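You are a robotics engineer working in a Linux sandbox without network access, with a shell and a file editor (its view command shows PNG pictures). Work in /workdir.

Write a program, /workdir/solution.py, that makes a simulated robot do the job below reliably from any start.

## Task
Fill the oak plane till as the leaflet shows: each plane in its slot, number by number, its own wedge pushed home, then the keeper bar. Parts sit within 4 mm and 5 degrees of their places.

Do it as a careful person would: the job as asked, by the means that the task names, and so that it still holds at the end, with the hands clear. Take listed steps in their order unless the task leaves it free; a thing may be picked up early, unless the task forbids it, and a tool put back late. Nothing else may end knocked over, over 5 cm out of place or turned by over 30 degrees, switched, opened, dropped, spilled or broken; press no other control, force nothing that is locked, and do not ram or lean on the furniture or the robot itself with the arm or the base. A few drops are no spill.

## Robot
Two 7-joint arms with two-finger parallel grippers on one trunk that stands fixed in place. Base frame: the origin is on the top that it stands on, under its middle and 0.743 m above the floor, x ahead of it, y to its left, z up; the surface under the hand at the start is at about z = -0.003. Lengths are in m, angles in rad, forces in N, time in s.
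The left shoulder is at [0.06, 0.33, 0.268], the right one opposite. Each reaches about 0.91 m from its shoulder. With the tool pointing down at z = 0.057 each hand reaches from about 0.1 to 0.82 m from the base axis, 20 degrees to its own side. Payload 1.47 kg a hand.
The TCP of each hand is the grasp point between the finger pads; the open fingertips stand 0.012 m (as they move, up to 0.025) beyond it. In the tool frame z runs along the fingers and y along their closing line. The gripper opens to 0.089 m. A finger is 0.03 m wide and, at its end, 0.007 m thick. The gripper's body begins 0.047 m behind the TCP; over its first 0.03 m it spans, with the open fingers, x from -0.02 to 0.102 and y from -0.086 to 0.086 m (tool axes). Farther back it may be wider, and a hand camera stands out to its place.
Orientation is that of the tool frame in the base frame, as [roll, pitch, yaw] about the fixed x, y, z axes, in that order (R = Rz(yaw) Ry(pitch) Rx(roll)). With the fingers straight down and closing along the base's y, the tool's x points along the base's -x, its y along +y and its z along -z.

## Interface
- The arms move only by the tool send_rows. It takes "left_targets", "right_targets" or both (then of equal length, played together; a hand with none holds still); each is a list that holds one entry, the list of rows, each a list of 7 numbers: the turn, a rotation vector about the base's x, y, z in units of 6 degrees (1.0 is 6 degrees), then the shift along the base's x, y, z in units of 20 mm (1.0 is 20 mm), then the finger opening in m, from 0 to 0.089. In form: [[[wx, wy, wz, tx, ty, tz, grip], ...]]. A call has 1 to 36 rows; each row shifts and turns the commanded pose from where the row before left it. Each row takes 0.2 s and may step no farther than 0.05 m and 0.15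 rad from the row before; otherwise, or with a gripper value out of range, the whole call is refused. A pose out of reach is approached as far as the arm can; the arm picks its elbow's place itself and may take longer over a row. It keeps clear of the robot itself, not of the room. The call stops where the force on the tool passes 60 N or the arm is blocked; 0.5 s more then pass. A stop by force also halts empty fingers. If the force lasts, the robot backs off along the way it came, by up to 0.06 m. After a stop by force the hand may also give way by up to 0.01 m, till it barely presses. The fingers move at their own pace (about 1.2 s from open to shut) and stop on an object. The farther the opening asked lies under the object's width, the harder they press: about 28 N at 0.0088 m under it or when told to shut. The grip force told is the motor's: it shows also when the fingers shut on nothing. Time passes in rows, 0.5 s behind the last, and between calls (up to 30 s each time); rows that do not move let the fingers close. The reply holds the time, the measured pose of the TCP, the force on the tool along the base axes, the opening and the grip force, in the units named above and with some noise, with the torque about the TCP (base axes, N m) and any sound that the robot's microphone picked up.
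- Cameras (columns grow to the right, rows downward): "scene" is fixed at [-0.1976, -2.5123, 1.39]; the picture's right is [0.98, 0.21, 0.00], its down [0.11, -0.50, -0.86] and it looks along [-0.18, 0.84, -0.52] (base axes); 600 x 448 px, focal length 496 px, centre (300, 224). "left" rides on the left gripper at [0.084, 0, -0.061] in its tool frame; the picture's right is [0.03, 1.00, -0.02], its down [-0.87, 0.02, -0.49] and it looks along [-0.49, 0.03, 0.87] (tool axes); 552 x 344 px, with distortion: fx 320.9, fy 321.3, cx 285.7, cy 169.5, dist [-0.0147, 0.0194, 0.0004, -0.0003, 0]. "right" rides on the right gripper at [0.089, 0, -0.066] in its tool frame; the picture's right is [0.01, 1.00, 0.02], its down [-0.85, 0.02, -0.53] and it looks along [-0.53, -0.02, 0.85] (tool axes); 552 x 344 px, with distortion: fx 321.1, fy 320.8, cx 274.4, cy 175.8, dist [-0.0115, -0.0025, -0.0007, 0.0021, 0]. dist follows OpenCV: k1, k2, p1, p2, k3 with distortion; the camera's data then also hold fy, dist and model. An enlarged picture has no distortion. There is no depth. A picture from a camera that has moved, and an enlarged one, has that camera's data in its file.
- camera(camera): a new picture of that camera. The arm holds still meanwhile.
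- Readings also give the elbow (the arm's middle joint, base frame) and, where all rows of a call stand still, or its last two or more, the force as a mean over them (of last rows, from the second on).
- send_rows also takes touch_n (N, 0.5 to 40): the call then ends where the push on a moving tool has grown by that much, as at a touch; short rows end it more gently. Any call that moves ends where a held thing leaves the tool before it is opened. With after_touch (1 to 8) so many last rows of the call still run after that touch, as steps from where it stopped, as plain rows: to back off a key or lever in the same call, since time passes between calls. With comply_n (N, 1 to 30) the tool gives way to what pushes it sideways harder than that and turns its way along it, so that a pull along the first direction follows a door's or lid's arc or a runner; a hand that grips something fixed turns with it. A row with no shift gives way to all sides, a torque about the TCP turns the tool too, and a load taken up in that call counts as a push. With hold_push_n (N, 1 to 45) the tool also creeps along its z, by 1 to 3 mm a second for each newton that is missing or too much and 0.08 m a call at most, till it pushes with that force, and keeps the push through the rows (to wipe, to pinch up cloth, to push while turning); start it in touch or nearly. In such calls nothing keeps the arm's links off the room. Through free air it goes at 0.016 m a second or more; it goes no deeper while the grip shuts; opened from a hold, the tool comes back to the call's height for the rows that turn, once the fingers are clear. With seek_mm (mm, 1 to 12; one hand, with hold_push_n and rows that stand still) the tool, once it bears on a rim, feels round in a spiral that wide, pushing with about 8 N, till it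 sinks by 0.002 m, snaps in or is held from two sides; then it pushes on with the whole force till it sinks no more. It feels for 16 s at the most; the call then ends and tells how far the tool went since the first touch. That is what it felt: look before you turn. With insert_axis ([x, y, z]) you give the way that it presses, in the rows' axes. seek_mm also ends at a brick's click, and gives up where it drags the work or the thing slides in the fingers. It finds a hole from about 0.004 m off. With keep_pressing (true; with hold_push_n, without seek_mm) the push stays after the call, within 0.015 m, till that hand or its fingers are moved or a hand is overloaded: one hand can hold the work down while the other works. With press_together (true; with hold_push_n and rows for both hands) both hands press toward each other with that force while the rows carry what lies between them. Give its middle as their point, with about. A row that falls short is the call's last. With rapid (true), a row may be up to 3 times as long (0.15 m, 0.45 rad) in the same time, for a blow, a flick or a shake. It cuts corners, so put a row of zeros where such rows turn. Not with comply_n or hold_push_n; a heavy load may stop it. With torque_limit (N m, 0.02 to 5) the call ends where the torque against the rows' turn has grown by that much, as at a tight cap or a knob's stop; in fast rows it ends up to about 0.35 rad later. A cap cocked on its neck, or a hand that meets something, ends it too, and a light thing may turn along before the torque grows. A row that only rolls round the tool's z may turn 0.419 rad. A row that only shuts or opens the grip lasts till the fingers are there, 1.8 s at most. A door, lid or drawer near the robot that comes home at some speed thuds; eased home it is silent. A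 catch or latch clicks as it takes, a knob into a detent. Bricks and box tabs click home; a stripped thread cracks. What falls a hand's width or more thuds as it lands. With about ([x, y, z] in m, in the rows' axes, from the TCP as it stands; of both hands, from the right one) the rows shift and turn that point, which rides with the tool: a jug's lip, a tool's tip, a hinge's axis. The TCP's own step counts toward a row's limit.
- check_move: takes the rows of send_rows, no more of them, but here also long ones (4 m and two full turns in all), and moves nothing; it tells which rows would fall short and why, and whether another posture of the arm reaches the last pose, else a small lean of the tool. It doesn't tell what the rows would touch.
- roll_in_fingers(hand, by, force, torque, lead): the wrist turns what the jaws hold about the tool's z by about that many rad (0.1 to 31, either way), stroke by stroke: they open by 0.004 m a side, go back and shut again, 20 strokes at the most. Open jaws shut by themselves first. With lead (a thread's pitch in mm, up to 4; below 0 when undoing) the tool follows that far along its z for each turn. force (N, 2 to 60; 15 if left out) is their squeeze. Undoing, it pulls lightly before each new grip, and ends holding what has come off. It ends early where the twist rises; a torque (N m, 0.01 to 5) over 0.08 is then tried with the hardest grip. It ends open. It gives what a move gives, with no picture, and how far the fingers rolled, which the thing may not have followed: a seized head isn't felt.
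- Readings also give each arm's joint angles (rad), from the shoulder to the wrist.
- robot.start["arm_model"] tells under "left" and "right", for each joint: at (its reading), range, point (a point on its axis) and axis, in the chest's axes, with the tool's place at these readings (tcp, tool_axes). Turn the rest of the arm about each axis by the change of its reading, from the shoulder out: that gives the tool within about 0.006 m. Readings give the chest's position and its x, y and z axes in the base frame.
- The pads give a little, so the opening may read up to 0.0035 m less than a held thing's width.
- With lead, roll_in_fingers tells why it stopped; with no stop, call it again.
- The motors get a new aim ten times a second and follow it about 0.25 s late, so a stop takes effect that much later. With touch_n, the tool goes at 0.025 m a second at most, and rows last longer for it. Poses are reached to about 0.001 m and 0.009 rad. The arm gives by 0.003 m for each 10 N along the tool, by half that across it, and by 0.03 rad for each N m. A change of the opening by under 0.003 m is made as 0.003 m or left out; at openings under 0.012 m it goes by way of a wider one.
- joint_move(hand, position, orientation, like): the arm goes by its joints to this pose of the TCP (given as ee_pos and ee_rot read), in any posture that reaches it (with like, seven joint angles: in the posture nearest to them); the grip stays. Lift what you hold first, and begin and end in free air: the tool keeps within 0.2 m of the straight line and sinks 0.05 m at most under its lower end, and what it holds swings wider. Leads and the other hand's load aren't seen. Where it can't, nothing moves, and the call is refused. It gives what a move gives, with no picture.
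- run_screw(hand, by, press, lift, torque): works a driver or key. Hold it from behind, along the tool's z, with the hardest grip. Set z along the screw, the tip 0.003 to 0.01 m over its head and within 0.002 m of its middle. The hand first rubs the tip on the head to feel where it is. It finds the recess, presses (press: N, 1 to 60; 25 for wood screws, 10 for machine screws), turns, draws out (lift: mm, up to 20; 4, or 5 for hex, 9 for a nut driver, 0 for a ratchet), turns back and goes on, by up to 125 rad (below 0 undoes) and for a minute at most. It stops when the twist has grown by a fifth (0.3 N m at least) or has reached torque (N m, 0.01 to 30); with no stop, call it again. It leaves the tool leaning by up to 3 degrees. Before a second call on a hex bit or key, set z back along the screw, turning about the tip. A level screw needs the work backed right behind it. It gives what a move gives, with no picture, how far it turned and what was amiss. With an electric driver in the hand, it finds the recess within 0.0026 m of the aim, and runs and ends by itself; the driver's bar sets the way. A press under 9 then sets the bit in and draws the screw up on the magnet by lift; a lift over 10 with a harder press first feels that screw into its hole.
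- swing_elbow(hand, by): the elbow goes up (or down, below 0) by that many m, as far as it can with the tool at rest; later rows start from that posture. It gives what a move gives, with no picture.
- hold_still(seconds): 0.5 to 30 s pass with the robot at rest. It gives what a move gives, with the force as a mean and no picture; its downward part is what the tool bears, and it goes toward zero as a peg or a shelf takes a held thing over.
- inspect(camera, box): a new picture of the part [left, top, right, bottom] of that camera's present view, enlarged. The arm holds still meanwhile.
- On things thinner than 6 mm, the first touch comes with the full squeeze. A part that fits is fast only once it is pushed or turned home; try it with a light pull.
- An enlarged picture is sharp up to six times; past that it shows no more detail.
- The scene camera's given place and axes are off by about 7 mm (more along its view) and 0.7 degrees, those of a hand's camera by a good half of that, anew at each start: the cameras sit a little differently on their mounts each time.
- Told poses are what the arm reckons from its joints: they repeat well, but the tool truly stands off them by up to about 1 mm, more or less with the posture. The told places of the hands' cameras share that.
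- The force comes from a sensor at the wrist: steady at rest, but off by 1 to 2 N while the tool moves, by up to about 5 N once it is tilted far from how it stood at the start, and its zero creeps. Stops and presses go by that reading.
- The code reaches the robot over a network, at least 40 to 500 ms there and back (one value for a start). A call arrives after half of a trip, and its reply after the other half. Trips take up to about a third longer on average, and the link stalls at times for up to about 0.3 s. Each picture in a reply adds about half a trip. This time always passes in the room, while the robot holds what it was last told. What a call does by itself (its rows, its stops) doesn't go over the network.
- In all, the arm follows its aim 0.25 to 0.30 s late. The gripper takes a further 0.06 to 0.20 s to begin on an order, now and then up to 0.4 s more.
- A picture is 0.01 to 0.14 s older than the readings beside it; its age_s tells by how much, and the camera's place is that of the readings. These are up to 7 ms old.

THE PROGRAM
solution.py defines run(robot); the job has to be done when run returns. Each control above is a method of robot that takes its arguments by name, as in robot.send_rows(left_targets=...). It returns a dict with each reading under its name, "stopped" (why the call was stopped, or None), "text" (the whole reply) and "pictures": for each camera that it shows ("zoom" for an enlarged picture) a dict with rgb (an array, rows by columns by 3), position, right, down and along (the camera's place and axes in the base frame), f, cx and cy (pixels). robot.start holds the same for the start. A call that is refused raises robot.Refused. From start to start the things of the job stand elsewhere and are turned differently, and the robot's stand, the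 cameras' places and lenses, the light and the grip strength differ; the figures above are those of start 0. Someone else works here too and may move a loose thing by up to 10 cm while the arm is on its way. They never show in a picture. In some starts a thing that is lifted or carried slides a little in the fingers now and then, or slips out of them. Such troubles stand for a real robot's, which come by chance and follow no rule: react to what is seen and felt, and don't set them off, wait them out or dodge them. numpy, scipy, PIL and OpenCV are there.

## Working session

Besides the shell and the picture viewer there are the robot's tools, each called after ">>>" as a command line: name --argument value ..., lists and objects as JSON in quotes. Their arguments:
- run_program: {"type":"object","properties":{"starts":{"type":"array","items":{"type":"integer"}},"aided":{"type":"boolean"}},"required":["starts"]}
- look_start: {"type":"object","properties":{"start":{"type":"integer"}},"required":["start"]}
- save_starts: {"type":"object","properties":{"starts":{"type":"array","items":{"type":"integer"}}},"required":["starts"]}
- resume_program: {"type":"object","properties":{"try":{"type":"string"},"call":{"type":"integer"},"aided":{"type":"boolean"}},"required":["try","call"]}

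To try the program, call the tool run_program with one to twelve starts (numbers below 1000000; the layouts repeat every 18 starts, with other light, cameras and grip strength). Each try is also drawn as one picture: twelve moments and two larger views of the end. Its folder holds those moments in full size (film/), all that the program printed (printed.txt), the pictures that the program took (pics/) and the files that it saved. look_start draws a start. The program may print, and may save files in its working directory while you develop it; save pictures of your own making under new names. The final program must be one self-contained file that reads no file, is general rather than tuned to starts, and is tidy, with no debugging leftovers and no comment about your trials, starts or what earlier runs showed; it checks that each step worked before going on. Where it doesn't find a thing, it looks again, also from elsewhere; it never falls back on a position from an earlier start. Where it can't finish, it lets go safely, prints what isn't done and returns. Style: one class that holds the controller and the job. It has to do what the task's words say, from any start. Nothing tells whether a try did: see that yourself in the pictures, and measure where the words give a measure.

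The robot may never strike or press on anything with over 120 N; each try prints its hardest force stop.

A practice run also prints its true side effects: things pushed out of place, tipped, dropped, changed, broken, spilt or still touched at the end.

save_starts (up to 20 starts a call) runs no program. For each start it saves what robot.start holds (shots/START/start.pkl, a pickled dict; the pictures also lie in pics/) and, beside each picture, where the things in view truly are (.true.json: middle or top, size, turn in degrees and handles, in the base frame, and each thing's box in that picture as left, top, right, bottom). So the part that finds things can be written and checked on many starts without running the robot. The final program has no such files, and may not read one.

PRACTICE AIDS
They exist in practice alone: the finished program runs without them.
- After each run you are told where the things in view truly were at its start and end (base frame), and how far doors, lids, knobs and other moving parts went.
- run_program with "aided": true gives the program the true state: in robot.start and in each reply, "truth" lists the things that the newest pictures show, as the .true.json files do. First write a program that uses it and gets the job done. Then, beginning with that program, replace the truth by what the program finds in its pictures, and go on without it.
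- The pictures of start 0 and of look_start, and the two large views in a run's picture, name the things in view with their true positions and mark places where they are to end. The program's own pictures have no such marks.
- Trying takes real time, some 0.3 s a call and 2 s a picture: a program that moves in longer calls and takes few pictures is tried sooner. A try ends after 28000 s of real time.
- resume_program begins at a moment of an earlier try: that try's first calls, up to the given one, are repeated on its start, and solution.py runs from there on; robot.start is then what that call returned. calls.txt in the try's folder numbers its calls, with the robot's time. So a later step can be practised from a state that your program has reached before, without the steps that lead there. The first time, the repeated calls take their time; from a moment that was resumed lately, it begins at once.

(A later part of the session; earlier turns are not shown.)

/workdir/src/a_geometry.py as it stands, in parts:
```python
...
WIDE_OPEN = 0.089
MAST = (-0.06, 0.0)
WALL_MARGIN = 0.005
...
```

```bash
cd /workdir && cat src/d_seeing.py src/e_finding.py
```

```text
    # ------------------------------------------------------------ measuring

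    def eye(self, hand):
        return self.tool(hand) @ self.mounts[hand] @ self.camera_errors[hand]

    def camera_of(self, view):
        return view.told @ self.camera_errors[view.hand]

    def shoot(self, hand, around=None, margin=0.012):
        """A picture from a hand's camera, enlarged to the points around, if any are given."""
        if around is None:
            picture = self.robot.camera(camera=hand)["pictures"][hand]
        else:
            lens = self.robot.start["pictures"][hand]
            size = np.array(lens["rgb"].shape[1::-1])
            points = apply(inverse(self.eye(hand)), around)
            low, high = (((points[:, :2] + side) / points[:, 2:].clip(0.01) * lens["f"] + (lens["cx"], lens["cy"]))
                         for side in (-margin, margin))
            low = low.min(0).clip(0, size - 60)
            frame_box = np.r_[low, high.max(0).clip(low + 60, size)].astype(int).tolist()
            picture = self.robot.inspect(camera=hand, box=frame_box)["pictures"]["zoom"]
        return self.view_of(hand, picture)

    def view_of(self, hand, picture):
        tool = told_pose(picture) @ inverse(self.mounts[hand])
        return make_view(picture, hand=hand, tool=tool, opening=self.gap(hand))

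    def vantage(self, hand, point, distance, yaw, tilt):
        """The tool pose from which the camera sees a point, tilted from straight down along yaw."""
        mount = self.mounts[hand]
        rotation = pointing(yaw, tilt + 5 * DEG - np.arctan2(-mount[0, 2], mount[2, 2]))
        return frame(point - distance * pointing(yaw, tilt)[:, 2] - rotation @ mount[:3, 3], rotation)

    def look_at(self, hand, point, distance, yaw, tilt):
        """Aims an empty hand's camera at a point, about from that distance and these angles (degrees)."""
        self.park(other_hand(hand))
        self.travel(hand, (self.vantage(hand, point, distance + farther, (yaw + aside) * DEG, slant * DEG)
                           for slant in (tilt, 5, 30) for aside in (0, 30, -30, 180, 60, -60, 90, -90)
                           for farther in (0, 0.08)))
        if self.openings[hand] < WIDE_OPEN:
            self.set_fingers(hand, WIDE_OPEN)

    def nearest_hand(self, point):
        return "left" if point[1] > 0.11 else "right"

    def pose_of(self, thing):
        """A thing's pose, be it at rest or in a hand."""
        for hand in HANDS:
            if self.held[hand] is thing:
                return self.tool(hand) @ thing.in_hand
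        return thing.pose

    def middle_of(self, thing):
        return apply(self.pose_of(thing), thing.shape.middle)

    def outline_of(self, thing):
        return apply(self.pose_of(thing), thing.shape.points)

    def forget(self, thing):
        """Drops a pose that no longer holds, and keeps only where to begin looking."""
        if thing.pose is not None:
            thing.near, thing.pose = self.middle_of(thing), None

    def move_till(self, pose):
        """Takes a new pose of the till, along with all that sits in it."""
        change = pose @ inverse(self.till.pose)
        for thing in self.things:
            if thing.done or thing is self.till:
                thing.pose = change @ thing.pose

    def screens(self, view, target=None):
        """The solids that may hide the target in a view, with their poses in the camera's frame."""
        to_camera = inverse(self.camera_of(view))
        screens = [(finger_solids(view.opening), to_camera @ view.tool)]
        for thing in self.things:
            if thing is not target and thing.pose is not None:
                pose = to_camera @ self.pose_of(thing)
                if in_picture(view, project(view, apply(pose, thing.shape.points))).any():
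                    screens.append((thing.shape.solids, pose))
        return screens

    def fit(self, thing, guess, views, spread, pivot=None, searches=1, reaches=(4, 2.5, 1.5, 1)):
        """Fits a thing's pose to views. The spread (mm, degrees) is in the axes of the pivot."""
        pivot = frame(apply(guess, thing.shape.middle)) if pivot is None else pivot
        setups = [(view, inverse(self.camera_of(view)) @ pivot, self.screens(view, thing)) for view in views]
        local = inverse(pivot) @ guess

        def place(change):
            return [(view, thing.shape, seen @ nudge(change) @ local, screens) for view, seen, screens in setups]

        change = align(place, np.array(spread) * np.repeat([MM, DEG], 3), reaches, searches)
        share, amount = support(place(change))
        return Record(pose=pivot @ nudge(change) @ local, share=share, amount=amount)

    def measure(self, hand, thing, spread):
        """Fits a resting thing to a new, enlarged picture; None if it isn't about where it was."""
        found = self.fit(thing, thing.pose, [self.shoot(hand, self.outline_of(thing))], spread)
        return found.pose if found.share > SEEN[thing.kind] else None

    def measure_in_hand(self, hand):
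        """Finds how a part sits in the fingers, between which it can only slide and pitch."""
        part, view = self.held[hand], self.shoot(hand)
        fits = [self.fit(part, view.tool @ part.in_hand, [view], (play, 0.4, play, 0.3, 1.2 * play, 0.3), view.tool,
                         searches, reaches=(2, 1.2, 0.7, 0.4)) for play, searches in ((2, 1), (6, 3))]
        found = fits[int(fits[1].share > fits[0].share + 0.04)]
        part.in_hand = inverse(view.tool) @ found.pose

    def calibrate_on_fingers(self, hand):
        """Finds where a camera truly sits from pictures of the fingertips, and returns these."""
        half = self.gap(hand) / 2
        views = [self.shoot(hand, apply(self.tool(hand), [[0.008, y, 0.002]]), 0.028) for y in (half, -half)]
        fingers = finger_shape(self.gap(hand))

        def place(start, shift=0):
            return [(view, fingers, inverse(self.mounts[hand] @ frame(start + shift)), []) for view in views]

        starts = np.array(list(itertools.product((-6, 0, 6), (-6, 0, 6), (-18, -9, 0, 9, 18)))) * MM
        shifts = [start + align(partial(place, start), [0.003] * 3, (2, 1, 0.6, 0.4), searches=1) for start in starts]
        self.camera_errors[hand] = frame(max(shifts, key=lambda shift: support(place(shift), 0.3)[0]))
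        return views

    def calibrate_on_till(self, finger_views, till_views):
        """Finds the cameras' errors, the common scale and the height of the top, all at once."""
        fingers = finger_shape(finger_views[0].opening)
        screens = [self.screens(view, self.till) for view in till_views]

        def unpack(change):
            errors, tills = {}, {}
            for hand, own in zip(HANDS, change[2:].reshape(2, 10)):
                errors[hand] = self.camera_errors[hand] @ nudge(own)
                tills[hand] = self.till.pose @ level(own[6:9] + change[0] * UP, own[9])
            return errors, tills, 1 + change[1]

        def place(change):
            errors, tills, growth = unpack(change)
            placed = [(view, fingers, inverse(self.mounts[view.hand] @ errors[view.hand]), []) for view in finger_views]
            for view, hiding in zip(till_views, screens):
                pose = inverse(view.told @ errors[view.hand]) @ tills[view.hand] @ np.diag([growth] * 3 + [1])
                placed.append((view, self.till.shape, pose, hiding))
            return placed

        spread = [0.005, 0.03] + 2 * ([0.001] * 3 + [0.005] * 3 + [0.003, 0.003, 0.0001, 0.01])
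        change = align(place, spread, (6, 4, 3, 2, 1.5, 1))
        self.camera_errors, tills, growth = unpack(change)
        self.top += change[0]
        self.till.pose = tills["left"]
        self.set_scale(self.scale * growth)
        return support(place(change)[len(finger_views):])[0]

    # ------------------------------------------------------------ finding

    def seen_at(self, view, points, screens):
        """The colours that a view shows at points of the base frame, and which of them it sees."""
        local = apply(inverse(self.camera_of(view)), points)
        seen = unobstructed(view, local.reshape(-1, 3), screens).reshape(points.shape[:-1])
        return sample(view.image, project(view, local)), seen

    def find_wall(self, views, bearings):
        """The upright plane over the line where the green mat ends, in one of these directions."""
        along, out = np.meshgrid(np.arange(-0.7, 0.7, 0.02), np.arange(0.4, 1.0, 0.002), indexing="ij")
        screens, best = [self.screens(view, self.till) for view in views], (-1, None)
        for bearing in bearings:
            pose = level([0, 0, self.top], bearing)
            points, score = apply(pose, np.dstack([out, along, 0 * out])), 0
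            for view, hiding in zip(views, screens):
                colours, seen = self.seen_at(view, points, hiding)
                seen = cv2.erode(seen.astype(np.uint8), np.ones((1, 15))) > 0
                green = np.where(seen, cv2.blur(greenness(colours), (11, 1)), np.nan)
                beyond = np.fmax.accumulate(green[:, ::-1], axis=1)[:, ::-1]
                score += np.nansum((green[:, :-12] - beyond[:, 12:]).clip(-0.1, 0.1), axis=0)
            if score.max() > best[0]:
                best = (score.max(), -np.r_[pose[:3, 0], out[0, score.argmax() + 6]])
        return best[1]

    def bare(self, points):
        """Whether the overviews show green mat at all these points."""
        likeness = np.zeros(len(points))
        for view in self.overviews:
            pixels = project(view, apply(inverse(self.camera_of(view)), points))
            likeness = np.maximum(likeness, view.likeness["mat"][cells(view, pixels)] * in_picture(view, pixels))
        return likeness.min() > 0.4

    def mask(self, view, target):
        """Marks as free the pixels that show neither the fingers nor, roughly, another known thing."""
        view.free = np.ones(view.image.shape[:2], np.float32)
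        to_camera = inverse(self.camera_of(view))
        bodies = [apply(view.tool, edges[:, 0]) for edges, _ in finger_boxes(view.opening)]
        bodies += [apply(self.pose_of(thing), thing.shape.lines[:, 0]) for thing in self.parts + [self.leaflet]
                   if thing is not target and thing.pose is not None]
        for points in bodies:
            outline = cv2.convexHull(project(view, apply(to_camera, points)).clip(-5000, 5000).astype(np.int32))
            cv2.fillConvexPoly(view.free, outline, 0)
        view.free[[0, -1]] = view.free[:, [0, -1]] = 0

    def possible(self, thing, poses):
        """The poses in which a thing is within reach and clear of the walls, the robot and other things."""
        points = carried(poses, as_spheres(thing.shape.core[:8]))
        columns = [self.arms[hand].point[0, :2] for hand in HANDS] + [MAST]
        clear = (self.room(points, [thing]) > -3 * MM) & (norm(points[..., None, :2] - columns).min(2) > 0.07)
        return poses[(clear & (points[..., 0] > 0) & (points[..., 0] < REACH)).all(1)]

    def vote(self, votes, thing, poses, views, doubt):
        """The share of the votes that each pose gets in all views; doubt counts against little evidence."""
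        got, due = sum(votes(view, inverse(self.camera_of(view)) @ poses, thing) for view in views)
        return got / (due + doubt)

    def best_voted(self, thing, poses, views, count):
        """The poses that agree best with the colours and edges of the views, best first."""
        tints = self.vote(tint_votes, thing, poses, views, 3)
        poses, tints = poses[tints > 0.25], tints[tints > 0.25]
        return poses[np.argsort(-0.5 * tints - self.vote(edge_votes, thing, poses, views, 15))[:count]]

    def candidates(self, thing, views, rests, count=5):
        """Fitted poses at which the thing may rest in the views, each with a score, best first."""
        step, poses, fits = max(thing.shape.size) / 40, [], []
        for view in views:
            self.mask(view, thing)
            own = np.vstack([poses_on_lines(view, self.camera_of(view), thing.shape, rest, step) for rest in rests])
            poses.append(self.best_voted(thing, self.possible(thing, own), [view], 300))
        poses = self.best_voted(thing, np.vstack(poses), views, 1000)
        while len(poses) and len(fits) < count:
            fits.append(self.rate(thing, poses[0], views))
            poses = poses[norm(carried(poses - poses[0], as_spheres(thing.shape.core[:8]))).max(1) > 0.012]
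        return sorted(fits, key=lambda found: -found.score)

    def rate(self, thing, guess, views, spread=(2, 2, 0.5, 0, 0, 1)):
        """Fits a thing to the views that show it, and scores the fit by its edges and colour."""
        views = [view for view in views if self.vote(tint_votes, thing, guess[None], [view], 1)[0] > 0]
        found = self.fit(thing, guess, views, spread, reaches=(3, 2, 1.5))
        found.tint = self.vote(tint_votes, thing, found.pose[None], views, 3)[0] if views else 0
        found.thing, found.score = thing, found.share * found.amount / (found.amount + 8) + 0.5 * found.tint
        return found

    def best_find(self, thing, views, rests, needed=FOUND):
        """The best pose for a thing in the views, or None."""
        fits = [found for found in self.candidates(thing, views, rests)
                if found.score > needed and len(self.possible(thing, found.pose[None]))]
        return fits[0] if fits else None

    def rests(self, part, fallen):
        """How a part may lie: upright on the top or in the rest, or, once fallen, on any face and thing."""
        if not fallen:
            return [frame((self.top + height * MM) * UP) for height in (0, GROOVE_FLOOR)[:1 + (part.kind == "wedge")]]
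        back = turn([0, -10.5 * DEG * (part.kind == "wedge"), 0])
        faces = [np.eye(3), turn([np.pi / 2, 0, 0]), turn([-np.pi / 2, 0, 0]), turn([np.pi, 0, 0]) @ back]
        return [frame((self.top + height * self.unit - (part.shape.points @ face[2]).min()) * UP, face)
                for face in faces[:2 if part.kind == "keeper" else 4]
                for height in (0, GROOVE_FLOOR, REST_TOP, TILL_RIM, SLOT_FLOOR + PLANE_HEIGHT)]

    def find_parts(self, parts, views, fallen=False):
        """Finds parts in the views, the clearest first, so that none takes another's place."""
        for part in parts:
            self.forget(part)
        finds = [self.best_find(part, views, self.rests(part, fallen)) for part in parts]
        while any(finds):
            *finds, found = sorted(filter(None, finds), key=lambda found: found.score)
            if len(self.possible(found.thing, found.pose[None])):
                found.thing.pose = found.pose
            else:
                finds.append(self.best_find(found.thing, views, self.rests(found.thing, fallen)))

    def overview(self, attempt):
        """Pictures of the whole top from high above; each attempt looks from other places."""
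        x, views = 0.35 + 0.06 * ((attempt + 1) % 3 - 1), []
        wall = self.walls[0]
        ys = np.linspace(-0.41, (wall[3] + 0.17 - x * wall[0]) / wall[1], 7)
        for y in [*ys[ys <= 0.11][::-1], *ys[ys > 0.11][::-1]]:
            point = np.array([x, y, self.top])
            self.look_at(self.nearest_hand(point), point, 0.43, -90, 4 * (attempt % 4))
            views.append(prepare_search(self.shoot(self.nearest_hand(point))))
        self.overviews = views
        return views

    def close_views(self, point):
        """Two near pictures of a place on the top, from either side."""
        hand, views = self.nearest_hand(point), []
        for tilt in (25, -15):
            self.look_at(hand, np.r_[point[:2], self.top + 0.02], 0.28, -90, tilt)
            views.append(prepare_search(self.shoot(hand)))
        return views

    def find_loose_parts(self, views):
        """Finds all parts that are still to go in; the small wedges take a second, nearer look."""
        loose = [part for part in self.parts if not part.done]
        wedges = [part for part in loose if part.kind == "wedge"]
        for part in loose:
            self.forget(part)
        self.find_parts([part for part in loose if part.kind != "wedge"], views)
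        self.find_parts(wedges, views)
        points, near = np.array([self.middle_of(wedge) for wedge in wedges if wedge.pose is not None]), []
        while len(points):
            neighbours = norm(points[:, None] - points) < 0.11
            group = neighbours[neighbours.sum(1).argmax()]
            near += self.close_views(points[group].mean(0))
            points = points[~group]
        if near:
            self.find_parts(wedges, near)

    def find_again(self, part, attempt):
        """Looks for a part around where it was last, then over the whole top."""
        self.forget(part)
        if part.near is not None:
            self.find_parts([part], self.close_views(part.near), fallen=True)
        if part.pose is None:
            self.find_parts([part], self.overview(attempt), fallen=True)
        if part.pose is not None and (part.near is None or norm((self.middle_of(part) - part.near)[:2]) > 0.06):
            self.find_parts([part], self.close_views(self.middle_of(part)), fallen=True)
        if part.pose is None:
            raise RuntimeError(f"the {part.name} is nowhere to be seen")

    def survey(self, attempt):
        """Finds the walls, the till, the leaflet and the parts, and calibrates the cameras."""
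        if not self.walls:
            self.first_views = [prepare_search(self.view_of(hand, self.robot.start["pictures"][hand])) for hand in HANDS]
            self.finger_views = [view for hand in HANDS for view in self.calibrate_on_fingers(hand)]
            self.walls = [self.find_wall(self.first_views, np.arange(78, 103) * DEG)]
        views, ground = self.overview(attempt), frame(self.top * UP)
        sizes = [ground @ np.diag([growth] * 3 + [1]) for growth in np.arange(0.9, 1.12, 0.025) / self.scale]
        till = self.best_find(self.till, views, sizes, 0.5)
        leaflet = self.best_find(self.leaflet, views + self.first_views, [ground], 0.5)
        if not till or not leaflet:
            raise RuntimeError("the till or its leaflet isn't to be seen")
        self.set_scale(self.scale * norm(till.pose[:3, 0]))
        self.till.pose, self.leaflet.pose = level([*till.pose[:2, 3], self.top], heading(till.pose)), leaflet.pose
        self.walls = [self.find_wall(views + self.first_views, heading(self.till.pose) + (side + np.arange(-2, 3)) * DEG)
                      for side in (90, 0)]
        till_views = []
        for hand in HANDS:
            for yaw, tilt in ((-90, -10), (-90, 25), (90, 15)):
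                self.look_at(hand, self.till.pose[:3, 3], 0.42, yaw, tilt)
                till_views.append(self.shoot(hand, self.outline_of(self.till)))
        if self.calibrate_on_till(self.finger_views, till_views) < 0.4:
            raise RuntimeError("the pictures of the till don't agree")
        self.find_loose_parts(views)
```

```bash
cd /workdir && cat src/f_job.py
```

```text
    # ------------------------------------------------------------ where parts belong and how to hold them

    def places(self, part):
        """The poses in which a part is where the leaflet shows it."""
        if part.kind == "plane":
            return [self.till.pose @ frame(self.unit * np.array([SLOT_X, SLOT_Y[part.index], SLOT_FLOOR]))]
        if part.kind == "keeper":
            seat = self.unit * np.array([PIN[0], 0, POST_TOP])
            return [self.till.pose @ level(seat, yaw * DEG) for yaw in (90, -90)]
        mouth = frame(self.unit * np.array([BED_MOUTH, 0, PLANE_HEIGHT]), turn([0, BED_ANGLE, 0]))
        return [self.planes[part.index].pose @ mouth @ frame([self.unit * (HOME_DEPTH - WEDGE_REACH), 0, 0])]

    def place_like(self, part, pose):
        return min(self.places(part), key=lambda place: abs(place - pose).sum())

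    def way_in(self, part, place):
        """The shift that takes a part from just outside its place into it."""
        if part.kind == "wedge":
            return place[:3, 0] * (HOME_DEPTH + 5) * self.unit
        return -UP * 30 * self.unit

    def grips(self, part):
        """Ways to hold an upright part: the tool's pose in its frame, and how little each is liked."""
        if part.kind == "plane":
            alongs = {along: abs(along) / 20 for along in range(-60, 61, 12)}
            leans = {lean: abs(lean) / 10 for lean in (0, 15, -15, 30, -30)}
            heights = {PLANE_HEIGHT - 24: 0, PLANE_HEIGHT - 18: 0.7, PLANE_HEIGHT - 13: 2.5}
        elif part.kind == "wedge":
            alongs, heights = {4: 0, 22: 2}, {9: 0}
            leans = {lean: abs(lean - 50) / 10 for lean in range(-40, 51, 10)}
        else:
            alongs = {along: abs(along) / 12 for along in range(-80, 81, 20)}
            leans, heights = {lean: abs(lean) / 8 for lean in (0, 15, -15, 30, -30)}, {2.5: 0}
        width, grips = part.shape.size[1], []
        tip = fingertip(width)
        for along, lean, height, yaw in itertools.product(alongs, leans, heights, (0, np.pi)):
            sine, cosine = np.sin(lean * DEG), np.cos(lean * DEG)
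            position = [along * self.unit - (tip - 12 * MM) * sine, 0,
                        height * self.unit + (tip - 3 * MM) * cosine + (13 * abs(sine) + 3) * MM]
            grips.append(Record(pose=frame(position, turn([0, -lean * DEG, 0]) @ pointing(yaw)), width=width,
                                cost=alongs[along] + leans[lean] + heights[height], what=(along, lean, height, round(yaw)),
                                final=part.kind != "wedge" or (along < 10 and lean > 0 and yaw > 0)))
        return grips

    def can_stand(self, hand, pose, body, ignored):
        """Whether the arm can hold its tool at a pose without touching anything."""
        joints = self.posture(hand, pose)
        leg = joints is not None and self.leg(hand, joints[None], body, ignored, straight=True)
        return bool(leg) and leg.room[0] > 0

    def reach(self, hand, joints, goal, way, body, ignored):
        """Legs that lead to the goal less the way, if the tool can go straight on from there; or None."""
        legs = self.can_stand(hand, goal, body, ignored) and self.route(hand, joints, moved(goal, -way), body, ignored)
        last = legs and self.line(hand, legs[-1].joints, goal, body, ignored)
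        return legs if last and last.room.min() > 0 else None

    def reachable_place(self, hand, part, grip):
        """A place of the part into which this hand can put it with this grip, or None."""
        body = self.body(hand, grip.width + 6 * MM)
        for place in self.places(part) if grip.final else ():
            ends = (place, moved(place, 0.02 * UP - self.way_in(part, place)))
            if all(self.can_stand(hand, pose @ grip.pose, body, [part]) for pose in ends):
                return place
        return None

    def free_grips(self, part):
        """The grips for which the fingers have room where the part lies, best first, with their opening."""
        grips = self.grips(part)
        poses = part.pose @ np.array([grip.pose for grip in grips])
        rooms = self.room(carried(poses, self.body("left", grips[0].width + 4 * MM)), [part]).min(1)
        for grip, room in zip(grips, rooms):
            grip.opening = min(grip.width + 4 * MM + min(1.2 * room, 10 * MM), WIDE_OPEN)
            grip.cost += max(0, 6 - room / MM) / 2.5
        return sorted((grip for grip, room in zip(grips, rooms) if room > MM), key=lambda grip: grip.cost)

    def plan_pick(self, part):
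        """A hand, a grip and the way to it; if possible one with which the part can go straight in."""
        near, grips = self.nearest_hand(self.middle_of(part)), self.free_grips(part)
        height = self.outline_of(part)[:, 2].max() + 0.075
        for direct, hand in itertools.product((True, False), (near, other_hand(near))):
            self.park(other_hand(hand))
            for grip in grips:
                grasp, body = part.pose @ grip.pose, self.body(hand, grip.opening)
                if direct and self.reachable_place(hand, part, grip) is None:
                    continue
                legs = self.reach(hand, self.joints(hand), grasp, (grasp[2, 3] - height) * UP, body, [part])
                if legs:
                    return hand, grip, legs
        raise RuntimeError(f"there is no way to hold the {part.name}")

    # ------------------------------------------------------------ picking up and letting go

    def pick(self, part):
        """Measures a part from just above, takes it and lifts it."""
        hand, grip, legs = self.plan_pick(part)
        if self.openings[hand] != grip.opening:
            self.set_fingers(hand, grip.opening)
        self.follow(hand, legs)
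        pose = self.measure(hand, part, (3, 3, 0.5, 0, 0, 2))
        if pose is None:
            raise RuntimeError(f"the {part.name} isn't where it was")
        part.pose, grasp = pose, pose @ grip.pose
        above = frame([*grasp[:2, 3], self.tool(hand)[2, 3] - 0.035], grasp[:3, :3])
        self.move(hand, above)
        if self.glide(hand, grasp, touch_n=6) and not close(self.tool(hand), grasp, 4, 2):
            self.glide(hand, above)
            raise RuntimeError(f"the fingers met something over the {part.name}")
        self.set_fingers(hand, 0)
        if abs(self.gap(hand) + 0.2 * MM - grip.width) > 1.0 * MM:
            self.set_fingers(hand, grip.opening)
            self.glide(hand, above)
            raise RuntimeError(f"what the fingers closed on isn't as wide as the {part.name}")
        self.held[hand], part.in_hand = part, inverse(self.tool(hand)) @ part.pose
        self.move(hand, moved(above, 0.015 * UP))
        return hand, grip

    def let_go(self, hand):
        """Opens the fingers a little and draws them up and away from a part that rests."""
        part = self.held[hand]
        part.pose = self.pose_of(part)
        self.held[hand] = part.in_hand = None
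        self.set_fingers(hand, self.gap(hand) + 7 * MM)
        self.glide(hand, moved(self.aims[hand], 0.06 * UP))

    def free_spots(self, hand, part):
        """Upright poses of a part on bare mat, with room around it, those handiest for this arm first."""
        handy = np.array([0.42, self.arms[hand].point[0, 1]])
        grid = sorted(itertools.product(np.arange(0.18, 0.66, 0.04), np.arange(-0.6, 0.7, 0.04)),
                      key=lambda spot: norm(spot - handy))
        around = np.array(list(itertools.product(np.linspace(-0.5, 0.5, 9), (-0.5, 0, 0.5), (0,))))
        around = around * (part.shape.size + 0.07)
        for spot, yaw in itertools.product(grid, np.arange(-180, 180, 45) * DEG):
            pose = level([*spot, self.top], yaw)
            points = apply(pose, around)
            if self.room(as_spheres(points + 0.01 * UP)).min() > 0.02 and self.bare(points):
                yield pose @ frame(part.shape.middle * [-1, -1, 0])

    def set_down(self, hand):
        """Stands the held part on the mat, so that it can be taken anew with a better grip."""
        part = self.held[hand]
        body, grip = self.body(hand, self.gap(hand) + 8 * MM), inverse(part.in_hand)
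        wanted = [good for good in self.grips(part) if good.final and good.cost < 1.5]
        for pose in self.free_spots(hand, part):
            if not (self.can_stand(hand, pose @ grip, body, [part])
                    and any(self.can_stand(hand, pose @ good.pose, body, [part]) for good in wanted[:4])):
                continue
            above = moved(pose @ grip, 0.035 * UP)
            legs = self.route(hand, self.joints(hand), above, self.present_body(hand))
            if legs:
                self.follow(hand, legs)
                self.glide(hand, moved(above, -0.045 * UP), 0.003, touch_n=6)
                if self.tool(hand)[2, 3] < above[2, 3] - 0.029:
                    self.let_go(hand)
                    part.pose = pose
                    return
                self.move(hand, above)
        raise RuntimeError(f"there is no place to set the {part.name} down")

    def fetch(self, part):
        """Takes a part up with a grip that can put it in; gives the hand and the place."""
        for _ in range(3):
            hand, grip = self.pick(part)
            place = self.reachable_place(hand, part, grip)
            if place is not None:
                return hand, place
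            self.measure_in_hand(hand)
            self.set_down(hand)
        raise RuntimeError(f"no grip on the {part.name} leads to its place")

    # ------------------------------------------------------------ putting in

    def sight(self, hand, part, place):
        """Carries a part to just above its place, and measures the place anew from there."""
        tool = moved(place, -self.way_in(part, place)) @ inverse(part.in_hand)
        if part.kind == "wedge":
            ahead = self.planes[part.index].pose[:3, 0]
            mouth = apply(place, [(WEDGE_REACH - HOME_DEPTH) * self.unit, 0, 0]) + 0.025 * ahead
            camera = tool @ self.mounts[hand]
            border = camera[:3, :3] @ [0, 1, 0.45]
            tool = moved(tool, ahead * max(0, (mouth - camera[:3, 3]) @ border / (ahead @ border)))
        self.travel(hand, [moved(tool, lift * UP) for lift in (0.012, 0.022, 0.035)])
        holder = self.planes[part.index] if part.kind == "wedge" else self.till
        pose = self.measure(hand, holder, (2, 2, 0.2, 0, 0, 0.5))
        if pose is None:
            raise RuntimeError(f"the {holder.name} isn't where it was")
        if holder is self.till:
            self.move_till(pose)
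        holder.pose = pose
        return self.place_like(part, place)

    def short_of(self, part, place):
        """How far a part still is from its place, along its way in."""
        way = self.way_in(part, place)
        return (apply(place, part.shape.middle) - self.middle_of(part)) @ way / norm(way)

    def seat(self, hand, part, place):
        """Lowers a plane or the keeper into its place; where it catches, tries a little to the side."""
        way = self.way_in(part, place)
        for along, across in ((0, 0), (0, 0), (2.5, 0), (-2.5, 0), (0, 2), (0, -2), (5, 0), (-5, 0)):
            self.measure_in_hand(hand)
            goal = place @ frame([along * MM, across * MM, 0]) @ inverse(part.in_hand)
            self.glide(hand, moved(goal, -way), touch_n=8)
            self.glide(hand, moved(goal, 0.2 * way), 0.004, touch_n=8)
            if self.short_of(part, place) < 5 * MM:
                return
            self.move(hand, moved(goal, -1.3 * way))
        raise RuntimeError(f"the {part.name} won't go into its place")

    def enter(self, hand, wedge, place):
        """Feels a wedge's tip into the mortise: once in, it slides on or holds against a light pull."""
        axis, way = place[:3, 0], self.way_in(wedge, place)
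        for across in (0, 1.3, -1.3, 2.6, -2.6, 0.6, -0.6, 3.9, -3.9):
            self.measure_in_hand(hand)
            outside = moved(place @ frame([0, across * MM, 2.5 * MM]), -way) @ inverse(wedge.in_hand)
            self.send(hand, [*between(self.aims[hand], outside, 0.012, 0.1)[1:], outside, outside])
            unloaded = self.force(hand)
            if not self.glide(hand, moved(outside, 0.02 * axis - 0.002 * place[:3, 2]), 0.0015, touch_n=6):
                return
            back = moved(self.aims[hand], -0.004 * axis)
            self.send(hand, [back] * 3)
            if (self.force(hand) - unloaded) @ axis > 1.2:
                return
            self.move(hand, moved(outside, 0.003 * UP))
        raise RuntimeError(f"the {wedge.name} won't enter its mortise")

    def drive(self, hand, wedge, place):
        """Pushes an entered wedge down its bed as hard as the fingers hold it."""
        axis = place[:3, 0]
        self.glide(hand, moved(self.aims[hand], (self.short_of(wedge, place) + 3 * MM) * axis), 0.005, touch_n=26)
        self.send(hand, [self.aims[hand]] * 6, hold_push_n=22, insert_axis=axis.tolist())
        self.send(hand, [moved(self.tool(hand), -MM * axis)])

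    def press(self, hand, wedge):
        """Presses a tight wedge home with the shut fingers on its head."""
        place = self.places(wedge)[0]
        axis, body = place[:3, 0], self.body(hand, 0)
        head = apply(wedge.pose, [0, 0, HEAD_RADIUS * self.unit])
        way = (self.short_of(wedge, place) + 0.015) * axis
        self.set_fingers(hand, 0)
        for lean, yaw in itertools.product((35, 25, 15), (np.pi, 0)):
            rotation = place[:3, :3] @ turn([0, -BED_ANGLE - lean * DEG, 0]) @ pointing(yaw)
            ready = frame(head - rotation[:, 2] * (fingertip(0) + HEAD_RADIUS * self.unit) - 0.015 * axis, rotation)
            legs = (self.can_stand(hand, moved(ready, way), body, [wedge])
                    and self.route(hand, self.joints(hand), ready, body))
            if legs:
                self.follow(hand, legs)
                self.glide(hand, moved(ready, way + 0.014 * axis), 0.002, touch_n=40)
                self.move(hand, ready)
                return
        raise RuntimeError(f"the {hand} hand can't get at the head of the {wedge.name}")

    def inspect_seat(self, hand, part):
        """Looks at a part's place. Tells whether the part is there, or on its way in."""
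        place = self.places(part)[0]
        self.look_at(hand, apply(place, part.shape.middle), *VIEWS[part.kind])
        way = self.way_in(part, place)
        points = apply(place, part.shape.points)
        view = self.shoot(hand, np.vstack([points, points - way]))
        shares = np.arange(0, 0.95, 0.07) if part.kind == "wedge" else (0, 0.35, 0.7)
        spread = (2, 0.7, 0.7, 0, 0.7, 0.3) if part.kind == "wedge" else (1.5, 1, 3, 0.3, 2, 0.3)
        found = max((self.fit(part, moved(place, -share * way), [view], spread, place @ frame(part.shape.middle))
                     for share in shares), key=lambda found: found.share)
        if found.share > SEEN[part.kind]:
            part.pose = found.pose
        return found.share > SEEN[part.kind]

    def is_home(self, part):
        middle = frame(part.shape.middle)
        return close(part.pose @ middle, self.place_like(part, part.pose) @ middle, 4, 3)

    def install(self, part, attempt):
        """Brings a part into its place, and sees that it sits there."""
        if attempt or part.pose is None:
            self.find_again(part, attempt)
        hand, place = self.fetch(part)
        place = self.sight(hand, part, place)
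        if part.kind == "wedge":
            self.enter(hand, part, place)
            self.drive(hand, part, place)
        else:
            self.seat(hand, part, place)
        self.let_go(hand)
        seen = self.inspect_seat(hand, part)
        if seen and part.kind == "wedge" and self.short_of(part, place) > 2 * MM:
            self.press(hand, part)
            seen = self.inspect_seat(hand, part)
        if not seen or not self.is_home(part):
            raise RuntimeError(f"the {part.name} doesn't sit in its place")
        part.done = True

    # ------------------------------------------------------------ the job

    def empty_hands(self):
        for hand in HANDS:
            if self.held[hand]:
                self.set_down(hand)

    def persist(self, step):
        """Tries a step until it works, each time with empty hands."""
        for attempt in range(ATTEMPTS):
            try:
                self.empty_hands()
                step(attempt)
                return True
            except (RuntimeError, self.robot.Refused) as trouble:
                print(f"Trouble: {trouble}.")
        return False

    def stand_clear(self, _attempt):
        for hand in HANDS:
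            self.park(hand)

    def run(self):
        if self.persist(self.survey):
            for part in self.parts:
                if not self.persist(partial(self.install, part)):
                    break
        self.persist(self.stand_clear)
        missing = [part.name for part in self.parts if not part.done]
        print("Not in place: " + ", ".join(missing) + "." if missing else "The till is filled.")


def run(robot):
    TillFiller(robot).run()
```

```bash
cd /workdir && cat dev/off.py dev/log.py dev/build.py dev/t10.py dev/t11.py dev/lg.sh; ls data data/0
```

```text
import sys,glob,os,pickle,time,json
os.environ['OMP_NUM_THREADS']='1';os.environ['OPENBLAS_NUM_THREADS']='1'
exec(''.join(open(f).read() for f in sorted(glob.glob('/workdir/src/*.py'))))
cv2.setNumThreads(1)
np.set_printoptions(precision=2,suppress=True,linewidth=200)
def loadview(f):
    d=pickle.load(open(f,'rb')); c=d['pic']
    focal=np.array([c['f'],c.get('fy',c['f'])],np.float32);centre=np.array([c['cx'],c['cy']],np.float32)-.5
    K=np.array([[focal[0],0,centre[0]],[0,focal[1],centre[1]],[0,0,1.]]); im=c['rgb'].astype(np.float32)
    if 'dist' in c:
        m=cv2.initUndistortRectifyMap(K,np.array(c['dist']),None,K,im.shape[1::-1],cv2.CV_32FC1); im=cv2.remap(im,*m,cv2.INTER_CUBIC,borderMode=cv2.BORDER_REPLICATE).clip(0,255)
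    told=frame(c['position'],Rotation.from_matrix(np.array([c['right'],c['down'],c['along']]).T).as_matrix())
    return Record(name=os.path.basename(f)[:-4],image=cv2.GaussianBlur(im,(0,0),.7),focal=focal,centre=centre,told=told,hand=d['hand'],tool=frame(*d['pose']),truth=d['truth'],opening=d['last'][d['hand']+'_gripper_width'],last=d['last'])
def draw(placed,name=None,cols=3,sc=1):
    ims={}
    for v,m,T,occ in placed:
        if id(v) not in ims: ims[id(v)]=cv2.resize((255*(v.image[...,::-1]/255.)**.75).astype(np.uint8)[:344],None,fx=sc,fy=sc,interpolation=cv2.INTER_CUBIC)
        for a,b in (project(v,apply(T,visible_edges(v,m,T,occ)))+.5)*sc-.5: cv2.line(ims[id(v)],tuple((a*16).astype(int)),tuple(((a+b)*8).astype(int)),(255,255,0),1,cv2.LINE_AA,4)
    L=[i[::-1,::-1] for i in ims.values()]
    if name: save(L,name,cols)
    return L
def save(L,name,cols=3):
    L=L+[L[0]*0]*(-len(L)%cols)
    cv2.imwrite(name,np.vstack([np.hstack(L[i:i+cols]) for i in range(0,len(L),cols)]))
def truth(T):
    s=(T['oak plane till']['size'][0]+T['oak plane till']['size'][1]+T['keeper bar']['size'][0]+T['red plane']['size'][0])/.9832
    z0=np.mean([T[n]['centre'][2]-.034*s for n in T if n.endswith('plane') and n.split()[0] in COLOURS]+[T['oak plane till']['centre'][2]-.056*s,T['oak plane till']['foot_top_z'][0],T['oak plane till']['foot_top_z'][1]-.112*s,T['keeper bar']['centre'][2]-.007*s]*3)
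    P={}
    for n,o in T.items():
        if 'yaw' not in o: continue
        c=np.array(o['centre']);a=o['yaw']*DEG
        if n=='oak plane till': P['till']=level([*c[:2],z0],a+np.pi/2)
        elif n=='leaflet': P[n]=level([*c[:2],z0],a+np.pi/2)@frame([-.0965,0,0])
        elif n.endswith('plane'): P[n]=level([*c[:2],z0],a+np.pi)
        elif n.endswith('wedge'): P[n]=level([*c[:2],c[2]-.0112*s],a+np.pi)@frame([-.0485*s,0,0])
        else: P[n]=level([*c[:2],z0],a)
    P['oak till']=P['till'];P['paper leaflet']=P.get('leaflet');P['oak keeper']=P['keeper bar']
    return s,z0,P
def offline(st):
    f=TillFiller(Record(start=pickle.load(open(f'/workdir/shots/{st}/start.pkl','rb'))))
    V={os.path.basename(p)[:-4]:loadview(p) for p in glob.glob(f'/workdir/data/{st}/*.pkl')}
    for v in V.values(): v.tool=v.told@inverse(f.mounts[v.hand])
    return f,V
def pmap(fn,items):
    import multiprocessing as mp
    with mp.get_context('fork').Pool(2) as p: return p.map(fn,items,1)
def calibrated(st):
    f,V=offline(st); c=pickle.load(open('/workdir/dev/cal18.pkl','rb'))[st]; s,z0,P=truth(V['r4'].truth)
    f.camera_errors=c['errors']; f.set_scale(s); f.top=z0
    return f,V,P
class Fake:
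    Refused=ValueError
    def __init__(s,f): s.f=f; s.start=f.robot.start; s.rep=dict(s.start); s.width=0
    def put(s,h,T,q,w=None):
        s.rep=dict(s.rep); s.rep.update({h+'_ee_pos':T[:3,3],h+'_ee_rot':Rotation.from_matrix(T[:3,:3]).as_euler('xyz'),h+'_joint angles':q,'stopped':None})
        if w is not None: s.rep[h+'_gripper_width']=w or s.width
        return s.rep
    def joint_move(s,hand,position,orientation,like): return s.put(hand,frame(position,Rotation.from_euler('xyz',orientation).as_matrix()),np.array(like))
    def send_rows(s,**k):
        h='left' if 'left_targets' in k else 'right'; T=s.f.tool(h); q=s.f.joints(h)
        for row in k[h+'_targets'][0]:
            assert norm(row[:3])*6*DEG<=.15 and norm(row[3:6])<=2.5,row
            T=frame(T[:3,3]+np.array(row[3:6])*.02,turn(np.array(row[:3])*6*DEG)@T[:3,:3]); q=s.f.track(h,q,[T])[0]
        return s.put(h,T,q,row[6])
def world(st):
    f,V,P=calibrated(st); f.walls=pickle.load(open('/workdir/dev/walls.pkl','rb'))[st]; f.robot=Fake(f)
    for t in f.things: t.pose=P.get(t.name)
    return f
def unpack_views(d):
    out=[]
    for p in d['views']:
        p=dict(p); im=cv2.imdecode(p.pop('jpg'),1).astype(np.float32); out.append(Record(image=im,**p))
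    return out
def restore(path):
    d=pickle.load(open(path,'rb')); S=d['state']
    f=TillFiller(Record(start=pickle.load(open('/workdir/shots/0/start.pkl','rb'))))
    f.camera_errors=dict(S['errors']); f.set_scale(S['scale']); f.top=S['top']; f.walls=S['walls']; f.mounts=S['mounts']; f.readings=S['readings']
    by={t.name:t for t in f.things}
    for n,t in by.items(): t.pose=S['poses'].get(n); t.in_hand=S['in_hand'].get(n); t.done=S['done'].get(n)
    f.held={h:n and by[n] for h,n in S['held'].items()}
    return f,unpack_views(d),d,by
import pickle,time,sys,traceback
np.set_printoptions(precision=1,suppress=True,linewidth=220)
import builtins,re
LOG=open('log.txt','w',buffering=1)
def print(*a): LOG.write(re.sub(r'\[ ','[',re.sub(r' +',' ',' '.join(map(str,a)))).replace(', ',',')+'\n')
def extra(rep): return [f'{q}:{v}' for q,v in rep.items() if not re.match('left_|right_|chest|stopped|text|clock|pictures|truth|(left|right) joints allow',q)]
def stop(rep): return 'STOP '+re.sub(r'stopped in |\(\w+ hand\)|; the commanded pose.*','',rep['stopped']).replace('the force on the tool changed by as much as was asked','touch')[:200] if rep['stopped'] else ''
def where():
    f=sys._getframe(2); n=[]
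    while f and len(n)<2:
        if f.f_code.co_name not in('send','glide','follow','run','<module>','call','<lambda>','<listcomp>','<genexpr>'): n.append(f.f_code.co_name)
        f=f.f_back
    return '<'.join(n)
def six(T): return np.r_[T[:3,3]*1e3,Rotation.from_matrix(T[:3,:3]).as_euler('xyz',degrees=True)]
class Spy:
    def __init__(s,r): s.r=r; s.start=r.start; s.Refused=r.Refused; s.n=0; s.truth={}; s.note(r.start)
    def note(s,rep):
        for o in rep.get('truth',[]):
            p=s.truth.get(o['name'])
            if p and 'centre' in p and 'centre' in o and (np.abs(np.subtract(p['centre'],o['centre'])).max()>.0015 or p.get('tilt')!=o.get('tilt')): print('  TRUE' if any(t and t.name==o['name'] for t in s.f.held.values()) else '  MOVED',o['name'],o['centre'],o.get('yaw'),o.get('tilt'),o['foot_top_z'],'by',np.subtract(o['centre'],p['centre'])*1e3)
            s.truth[o['name']]=o
    def __getattr__(s,k):
        def call(**a):
            rep=getattr(s.r,k)(**a); s.n+=1
            if k=='send_rows':
                h='left' if 'left_targets' in a else 'right'
                print('#%d %.0fs'%(s.n,rep['clock']),h[0],where(),len(a[h+'_targets'][0]),{q:v for q,v in a.items() if 'targets' not in q and 'axis' not in q} or '',np.array(rep[h+'_ee_pos'])*1e3,np.degrees(rep[h+'_ee_rot']),'F',rep[h+'_contact_force'],'M',rep[h+'_wrist_torque'],'g %.1f %.0f'%(rep[h+'_gripper_width']*1e3,rep[h+'_grip_force']),stop(rep),*extra(rep))
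            elif k=='check_move':
                if any('short' in q for q in rep): print('#%d'%s.n,rep['text'][:260])
            elif k=='joint_move': print('#%d %.0fs'%(s.n,rep['clock']),a['hand'][0],'swing',where(),np.array(rep[a['hand']+'_ee_pos'])*1e3,'dq %.2f'%abs(np.subtract(rep[a['hand']+'_joint angles'],a['like'])).max(),'F',rep[a['hand']+'_contact_force'],'g %.1f'%(rep[a['hand']+'_gripper_width']*1e3),stop(rep),*extra(rep))
            elif k not in('camera','inspect'): print('#%d'%s.n,k,rep['stopped'])
            s.note(rep); return rep
        return call
class Logged(TillFiller):
    def __init__(s,robot): super().__init__(Spy(robot)); s.robot.f=s
    def shoot(s,*a,**k):
        v=super().shoot(*a,**k); v.n=s.robot.n; return v
    def state(s):
        return dict(errors=s.camera_errors,scale=s.scale,top=s.top,walls=s.walls,poses={t.name:t.pose for t in s.things},in_hand={t.name:t.in_hand for t in s.things},done={t.name:t.done for t in s.things},
                    held={h:t and t.name for h,t in s.held.items()},mounts=s.mounts,readings={k:v for k,v in s.readings.items() if k not in('pictures','text')},truth=dict(s.robot.truth))
    def keep(s,name,views,**k):
        pack=[dict({q:x for q,x in vars(v).items() if q in('focal','centre','told','hand','tool','opening','n')},jpg=cv2.imencode('.jpg',v.image.round().astype(np.uint8),[cv2.IMWRITE_JPEG_QUALITY,97,cv2.IMWRITE_JPEG_SAMPLING_FACTOR,cv2.IMWRITE_JPEG_SAMPLING_FACTOR_444])[1]) for v in views]
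        pickle.dump(dict(views=pack,state=s.state(),**k),open(name+'.pkl','wb'))
    def fit(s,thing,guess,views,spread,pivot=None,*a,**k):
        r=super().fit(thing,guess,views,spread,pivot,*a,**k)
        if 'candidates' in where(): return r
        name='f%04d_%s'%(views[-1].n,thing.name.replace(' ','_'))
        print('   fit',name,where(),'share %.2f of %.0f'%(r.share,r.amount),'at',six(r.pose),'change',six(inverse(guess)@r.pose))
        ims=[]
        for v in views:
            im=(255*(v.image[...,::-1]/255.)**.75).astype(np.uint8).copy(); T=inverse(s.camera_of(v))@r.pose
            for p,q in project(v,apply(T,visible_edges(v,thing.shape,T,s.screens(v,thing)))): cv2.line(im,tuple((p*16).astype(int)),tuple(((p+q)*8).astype(int)),(255,255,0),1,cv2.LINE_AA,4)
            ims.append(im[::-1,::-1])
        H=max(i.shape[0] for i in ims); cv2.imwrite(name+'.jpg',np.hstack([np.pad(i,((0,H-i.shape[0]),(0,0),(0,0))) for i in ims]))
        s.keep(name,views,thing=thing.name,guess=guess,spread=spread,pivot=pivot,result=r.pose,args=(a,k))
        return r
import glob,sys
s=''.join(open(f).read() for f in sorted(glob.glob('/workdir/src/*.py')))
for f in sys.argv[1:]: s+='\n\n'+open(f'/workdir/dev/{f}.py').read()
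open('/workdir/solution.py','w').write(s); compile(s,'solution.py','exec'); print(len(s.splitlines()),'lines')
from off import *
def one(st):
    f,V,P=calibrated(st); f.top=-.003; f.camera_errors={h:frame(E[:3,3]) for h,E in f.camera_errors.items()}; o=[]; t=time.time()
    views=[prepare_search(V[n]) for n in('ls','rs','r0','r1','r2','r3','l0','l1','l3') if n in V]; T=P['till']
    f.walls=[f.find_wall(views[:2],np.arange(78,103)*DEG)]
    L=f.candidates(f.leaflet,views,[frame(f.top*UP)]); f.leaflet.pose=L[0].pose
    W=f.walls+[f.find_wall(views,heading(T)+(s+np.arange(-2,3))*DEG) for s in(90,0)]
    return '%d leaf %.0f %.2f'%(st,norm((L[0].pose-P['leaflet'])[:2,3])*1e3,L[0].score)+str([round((T[:3,3]@w[:3]-w[3])*1e3) for w in W])
print(*pmap(one,range(18)),sep=' | ')
from off import *
def one(st):
    f=world(st); V=offline(st)[1]; f.overviews=[prepare_search(V[n]) for n in('r0','r1','r2','r3','l0','l1')]; out=[]
    f.measure=lambda h,t,s:t.pose; f.measure_in_hand=lambda h:None
    pick=f.pick
    def p(part): h,g=pick(part); out.append('%s%s'%(h[0],','.join(map(str,g.what[:2]+g.what[3:])))+(':%.0f'%((g.opening-g.width)*500) if g.opening-g.width<.01 else '')); return h,g
    f.pick=p; t0=time.time()
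    for part in f.parts:
        f.robot.width=part.shape.size[1]; t=time.time()
        try:
            h,place=f.fetch(part); f.sight(h,part,place); f.move(h,place@inverse(part.in_hand)); f.let_go(h); f.look_at(h,f.middle_of(part),*VIEWS[part.kind])
            if part.kind=='wedge': f.robot.width=0; f.press(h,part)
        except RuntimeError as e: out.append('<%s>'%e); f.held={h:None for h in HANDS}; part.in_hand=None
        part.pose=f.places(part)[0]; part.done=True; out.append('|' if time.time()-t<6 else '(%.0fs)|'%(time.time()-t))
    return '%d %.0fs '%(st,time.time()-t0)+' '.join(out)
print(*pmap(one,[int(a) for a in sys.argv[1:]] or range(18)),sep='\n')
#!/bin/bash
# lg.sh run from-pattern to-pattern
sed -n "/$2/,/$3/p" /workdir/runs/$1/log.txt | sed 's/ M \[[^]]*\]//; s/{.touch_n.: \([0-9.]*\)}/T\1/; s/{.hold_push_n.: \([0-9]*\)}/P\1/' | cut -c1-${4:-210}
data:
0
1
10
11
12
13
14
15
16
17
2
3
4
5
6
7
8
9

data/0:
calls.txt
film
film.png
l0.pkl
l0.png
l1.pkl
l1.png
l2.pkl
l2.png
l3.pkl
l3.png
lf0.pkl
lf0.png
lf1.pkl
lf1.png
ls.pkl
ls.png
pics
printed.txt
r0.pkl
r0.png
r1.pkl
r1.png
r1_0.pkl
r1_0.png
r1_1.pkl
r1_1.png
r1_2.pkl
r1_2.png
r1_3.pkl
r1_3.png
r2.pkl
r2.png
r2_0.pkl
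r2_0.png
r2_1.pkl
r2_1.png
r2_2.pkl
r2_2.png
r2_3.pkl
r2_3.png
r3.pkl
r3.png
r4.pkl
r4.png
rf0.pkl
rf0.png
rf1.pkl
rf1.png
rf2.pkl
rf2.png
rs.pkl
rs.png
solution.py
```

```bash
cd /workdir && sed -i 's/^MAST = (-0.06, 0.0)$/MAST = (-0.06, 0.0)\nREACH = 0.85/' src/a_geometry.py && cd dev && time python3 t10.py && time timeout 500 python3 t11.py 0 1 2 3
```

```text
0 leaf 3 1.02[617, 617, 419] | 1 leaf 2 0.84[617, 616, 402] | 2 leaf 3 0.87[626, 614, 405] | 3 leaf 5 0.84[631, 606, 422] | 4 leaf 1 0.97[620, 615, 396] | 5 leaf 1 0.97[624, 612, 407] | 6 leaf 0 0.94[626, 617, 407] | 7 leaf 1 0.93[616, 608, 398] | 8 leaf 2 0.89[620, 618, 409] | 9 leaf 3 0.78[621, 612, 395] | 10 leaf 5 0.78[623, 617, 407] | 11 leaf 4 0.78[626, 604, 386] | 12 leaf 2 0.94[619, 619, 406] | 13 leaf 1 0.85[623, 619, 407] | 14 leaf 4 1.02[621, 612, 386] | 15 leaf 567 0.79[619, 619, 413] | 16 leaf 3 0.77[618, 618, 401] | 17 leaf 573 0.81[625, 616, 387]
0 3s l0,0,3 | l0,0,0:4 | l0,0,0:3 | l0,0,0 | l0,0,0 | r4,40,3 | l4,30,3 | r4,30,3:4 | l4,40,3 | r4,10,3 | r0,0,0 |
1 2s l0,0,0 | l0,0,0 | l0,0,0 | l0,0,0 | l0,0,3 | r4,20,3 | l4,50,3 | r4,20,3 | l4,30,3 | r4,50,3 | r0,0,0 |
2 2s l0,0,0 | l0,0,0 | l0,0,0 | l0,0,0 | l0,0,0 | r4,40,3:5 | r4,50,3 | l4,20,3 | l4,50,3 | r4,20,3 | r0,0,0 |
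3 2s l0,0,0 | l0,0,0 | l0,0,3:5 | l0,0,0 | l0,0,3 | l4,20,3 | <there is no way to hold the orange wedge> | r4,20,3 | l4,40,3 | r4,10,3 | r0,0,3 |
real	0m17.502s
user	0m33.050s
sys	0m0.860s

real	0m6.859s
user	0m12.658s
sys	0m0.306s
```

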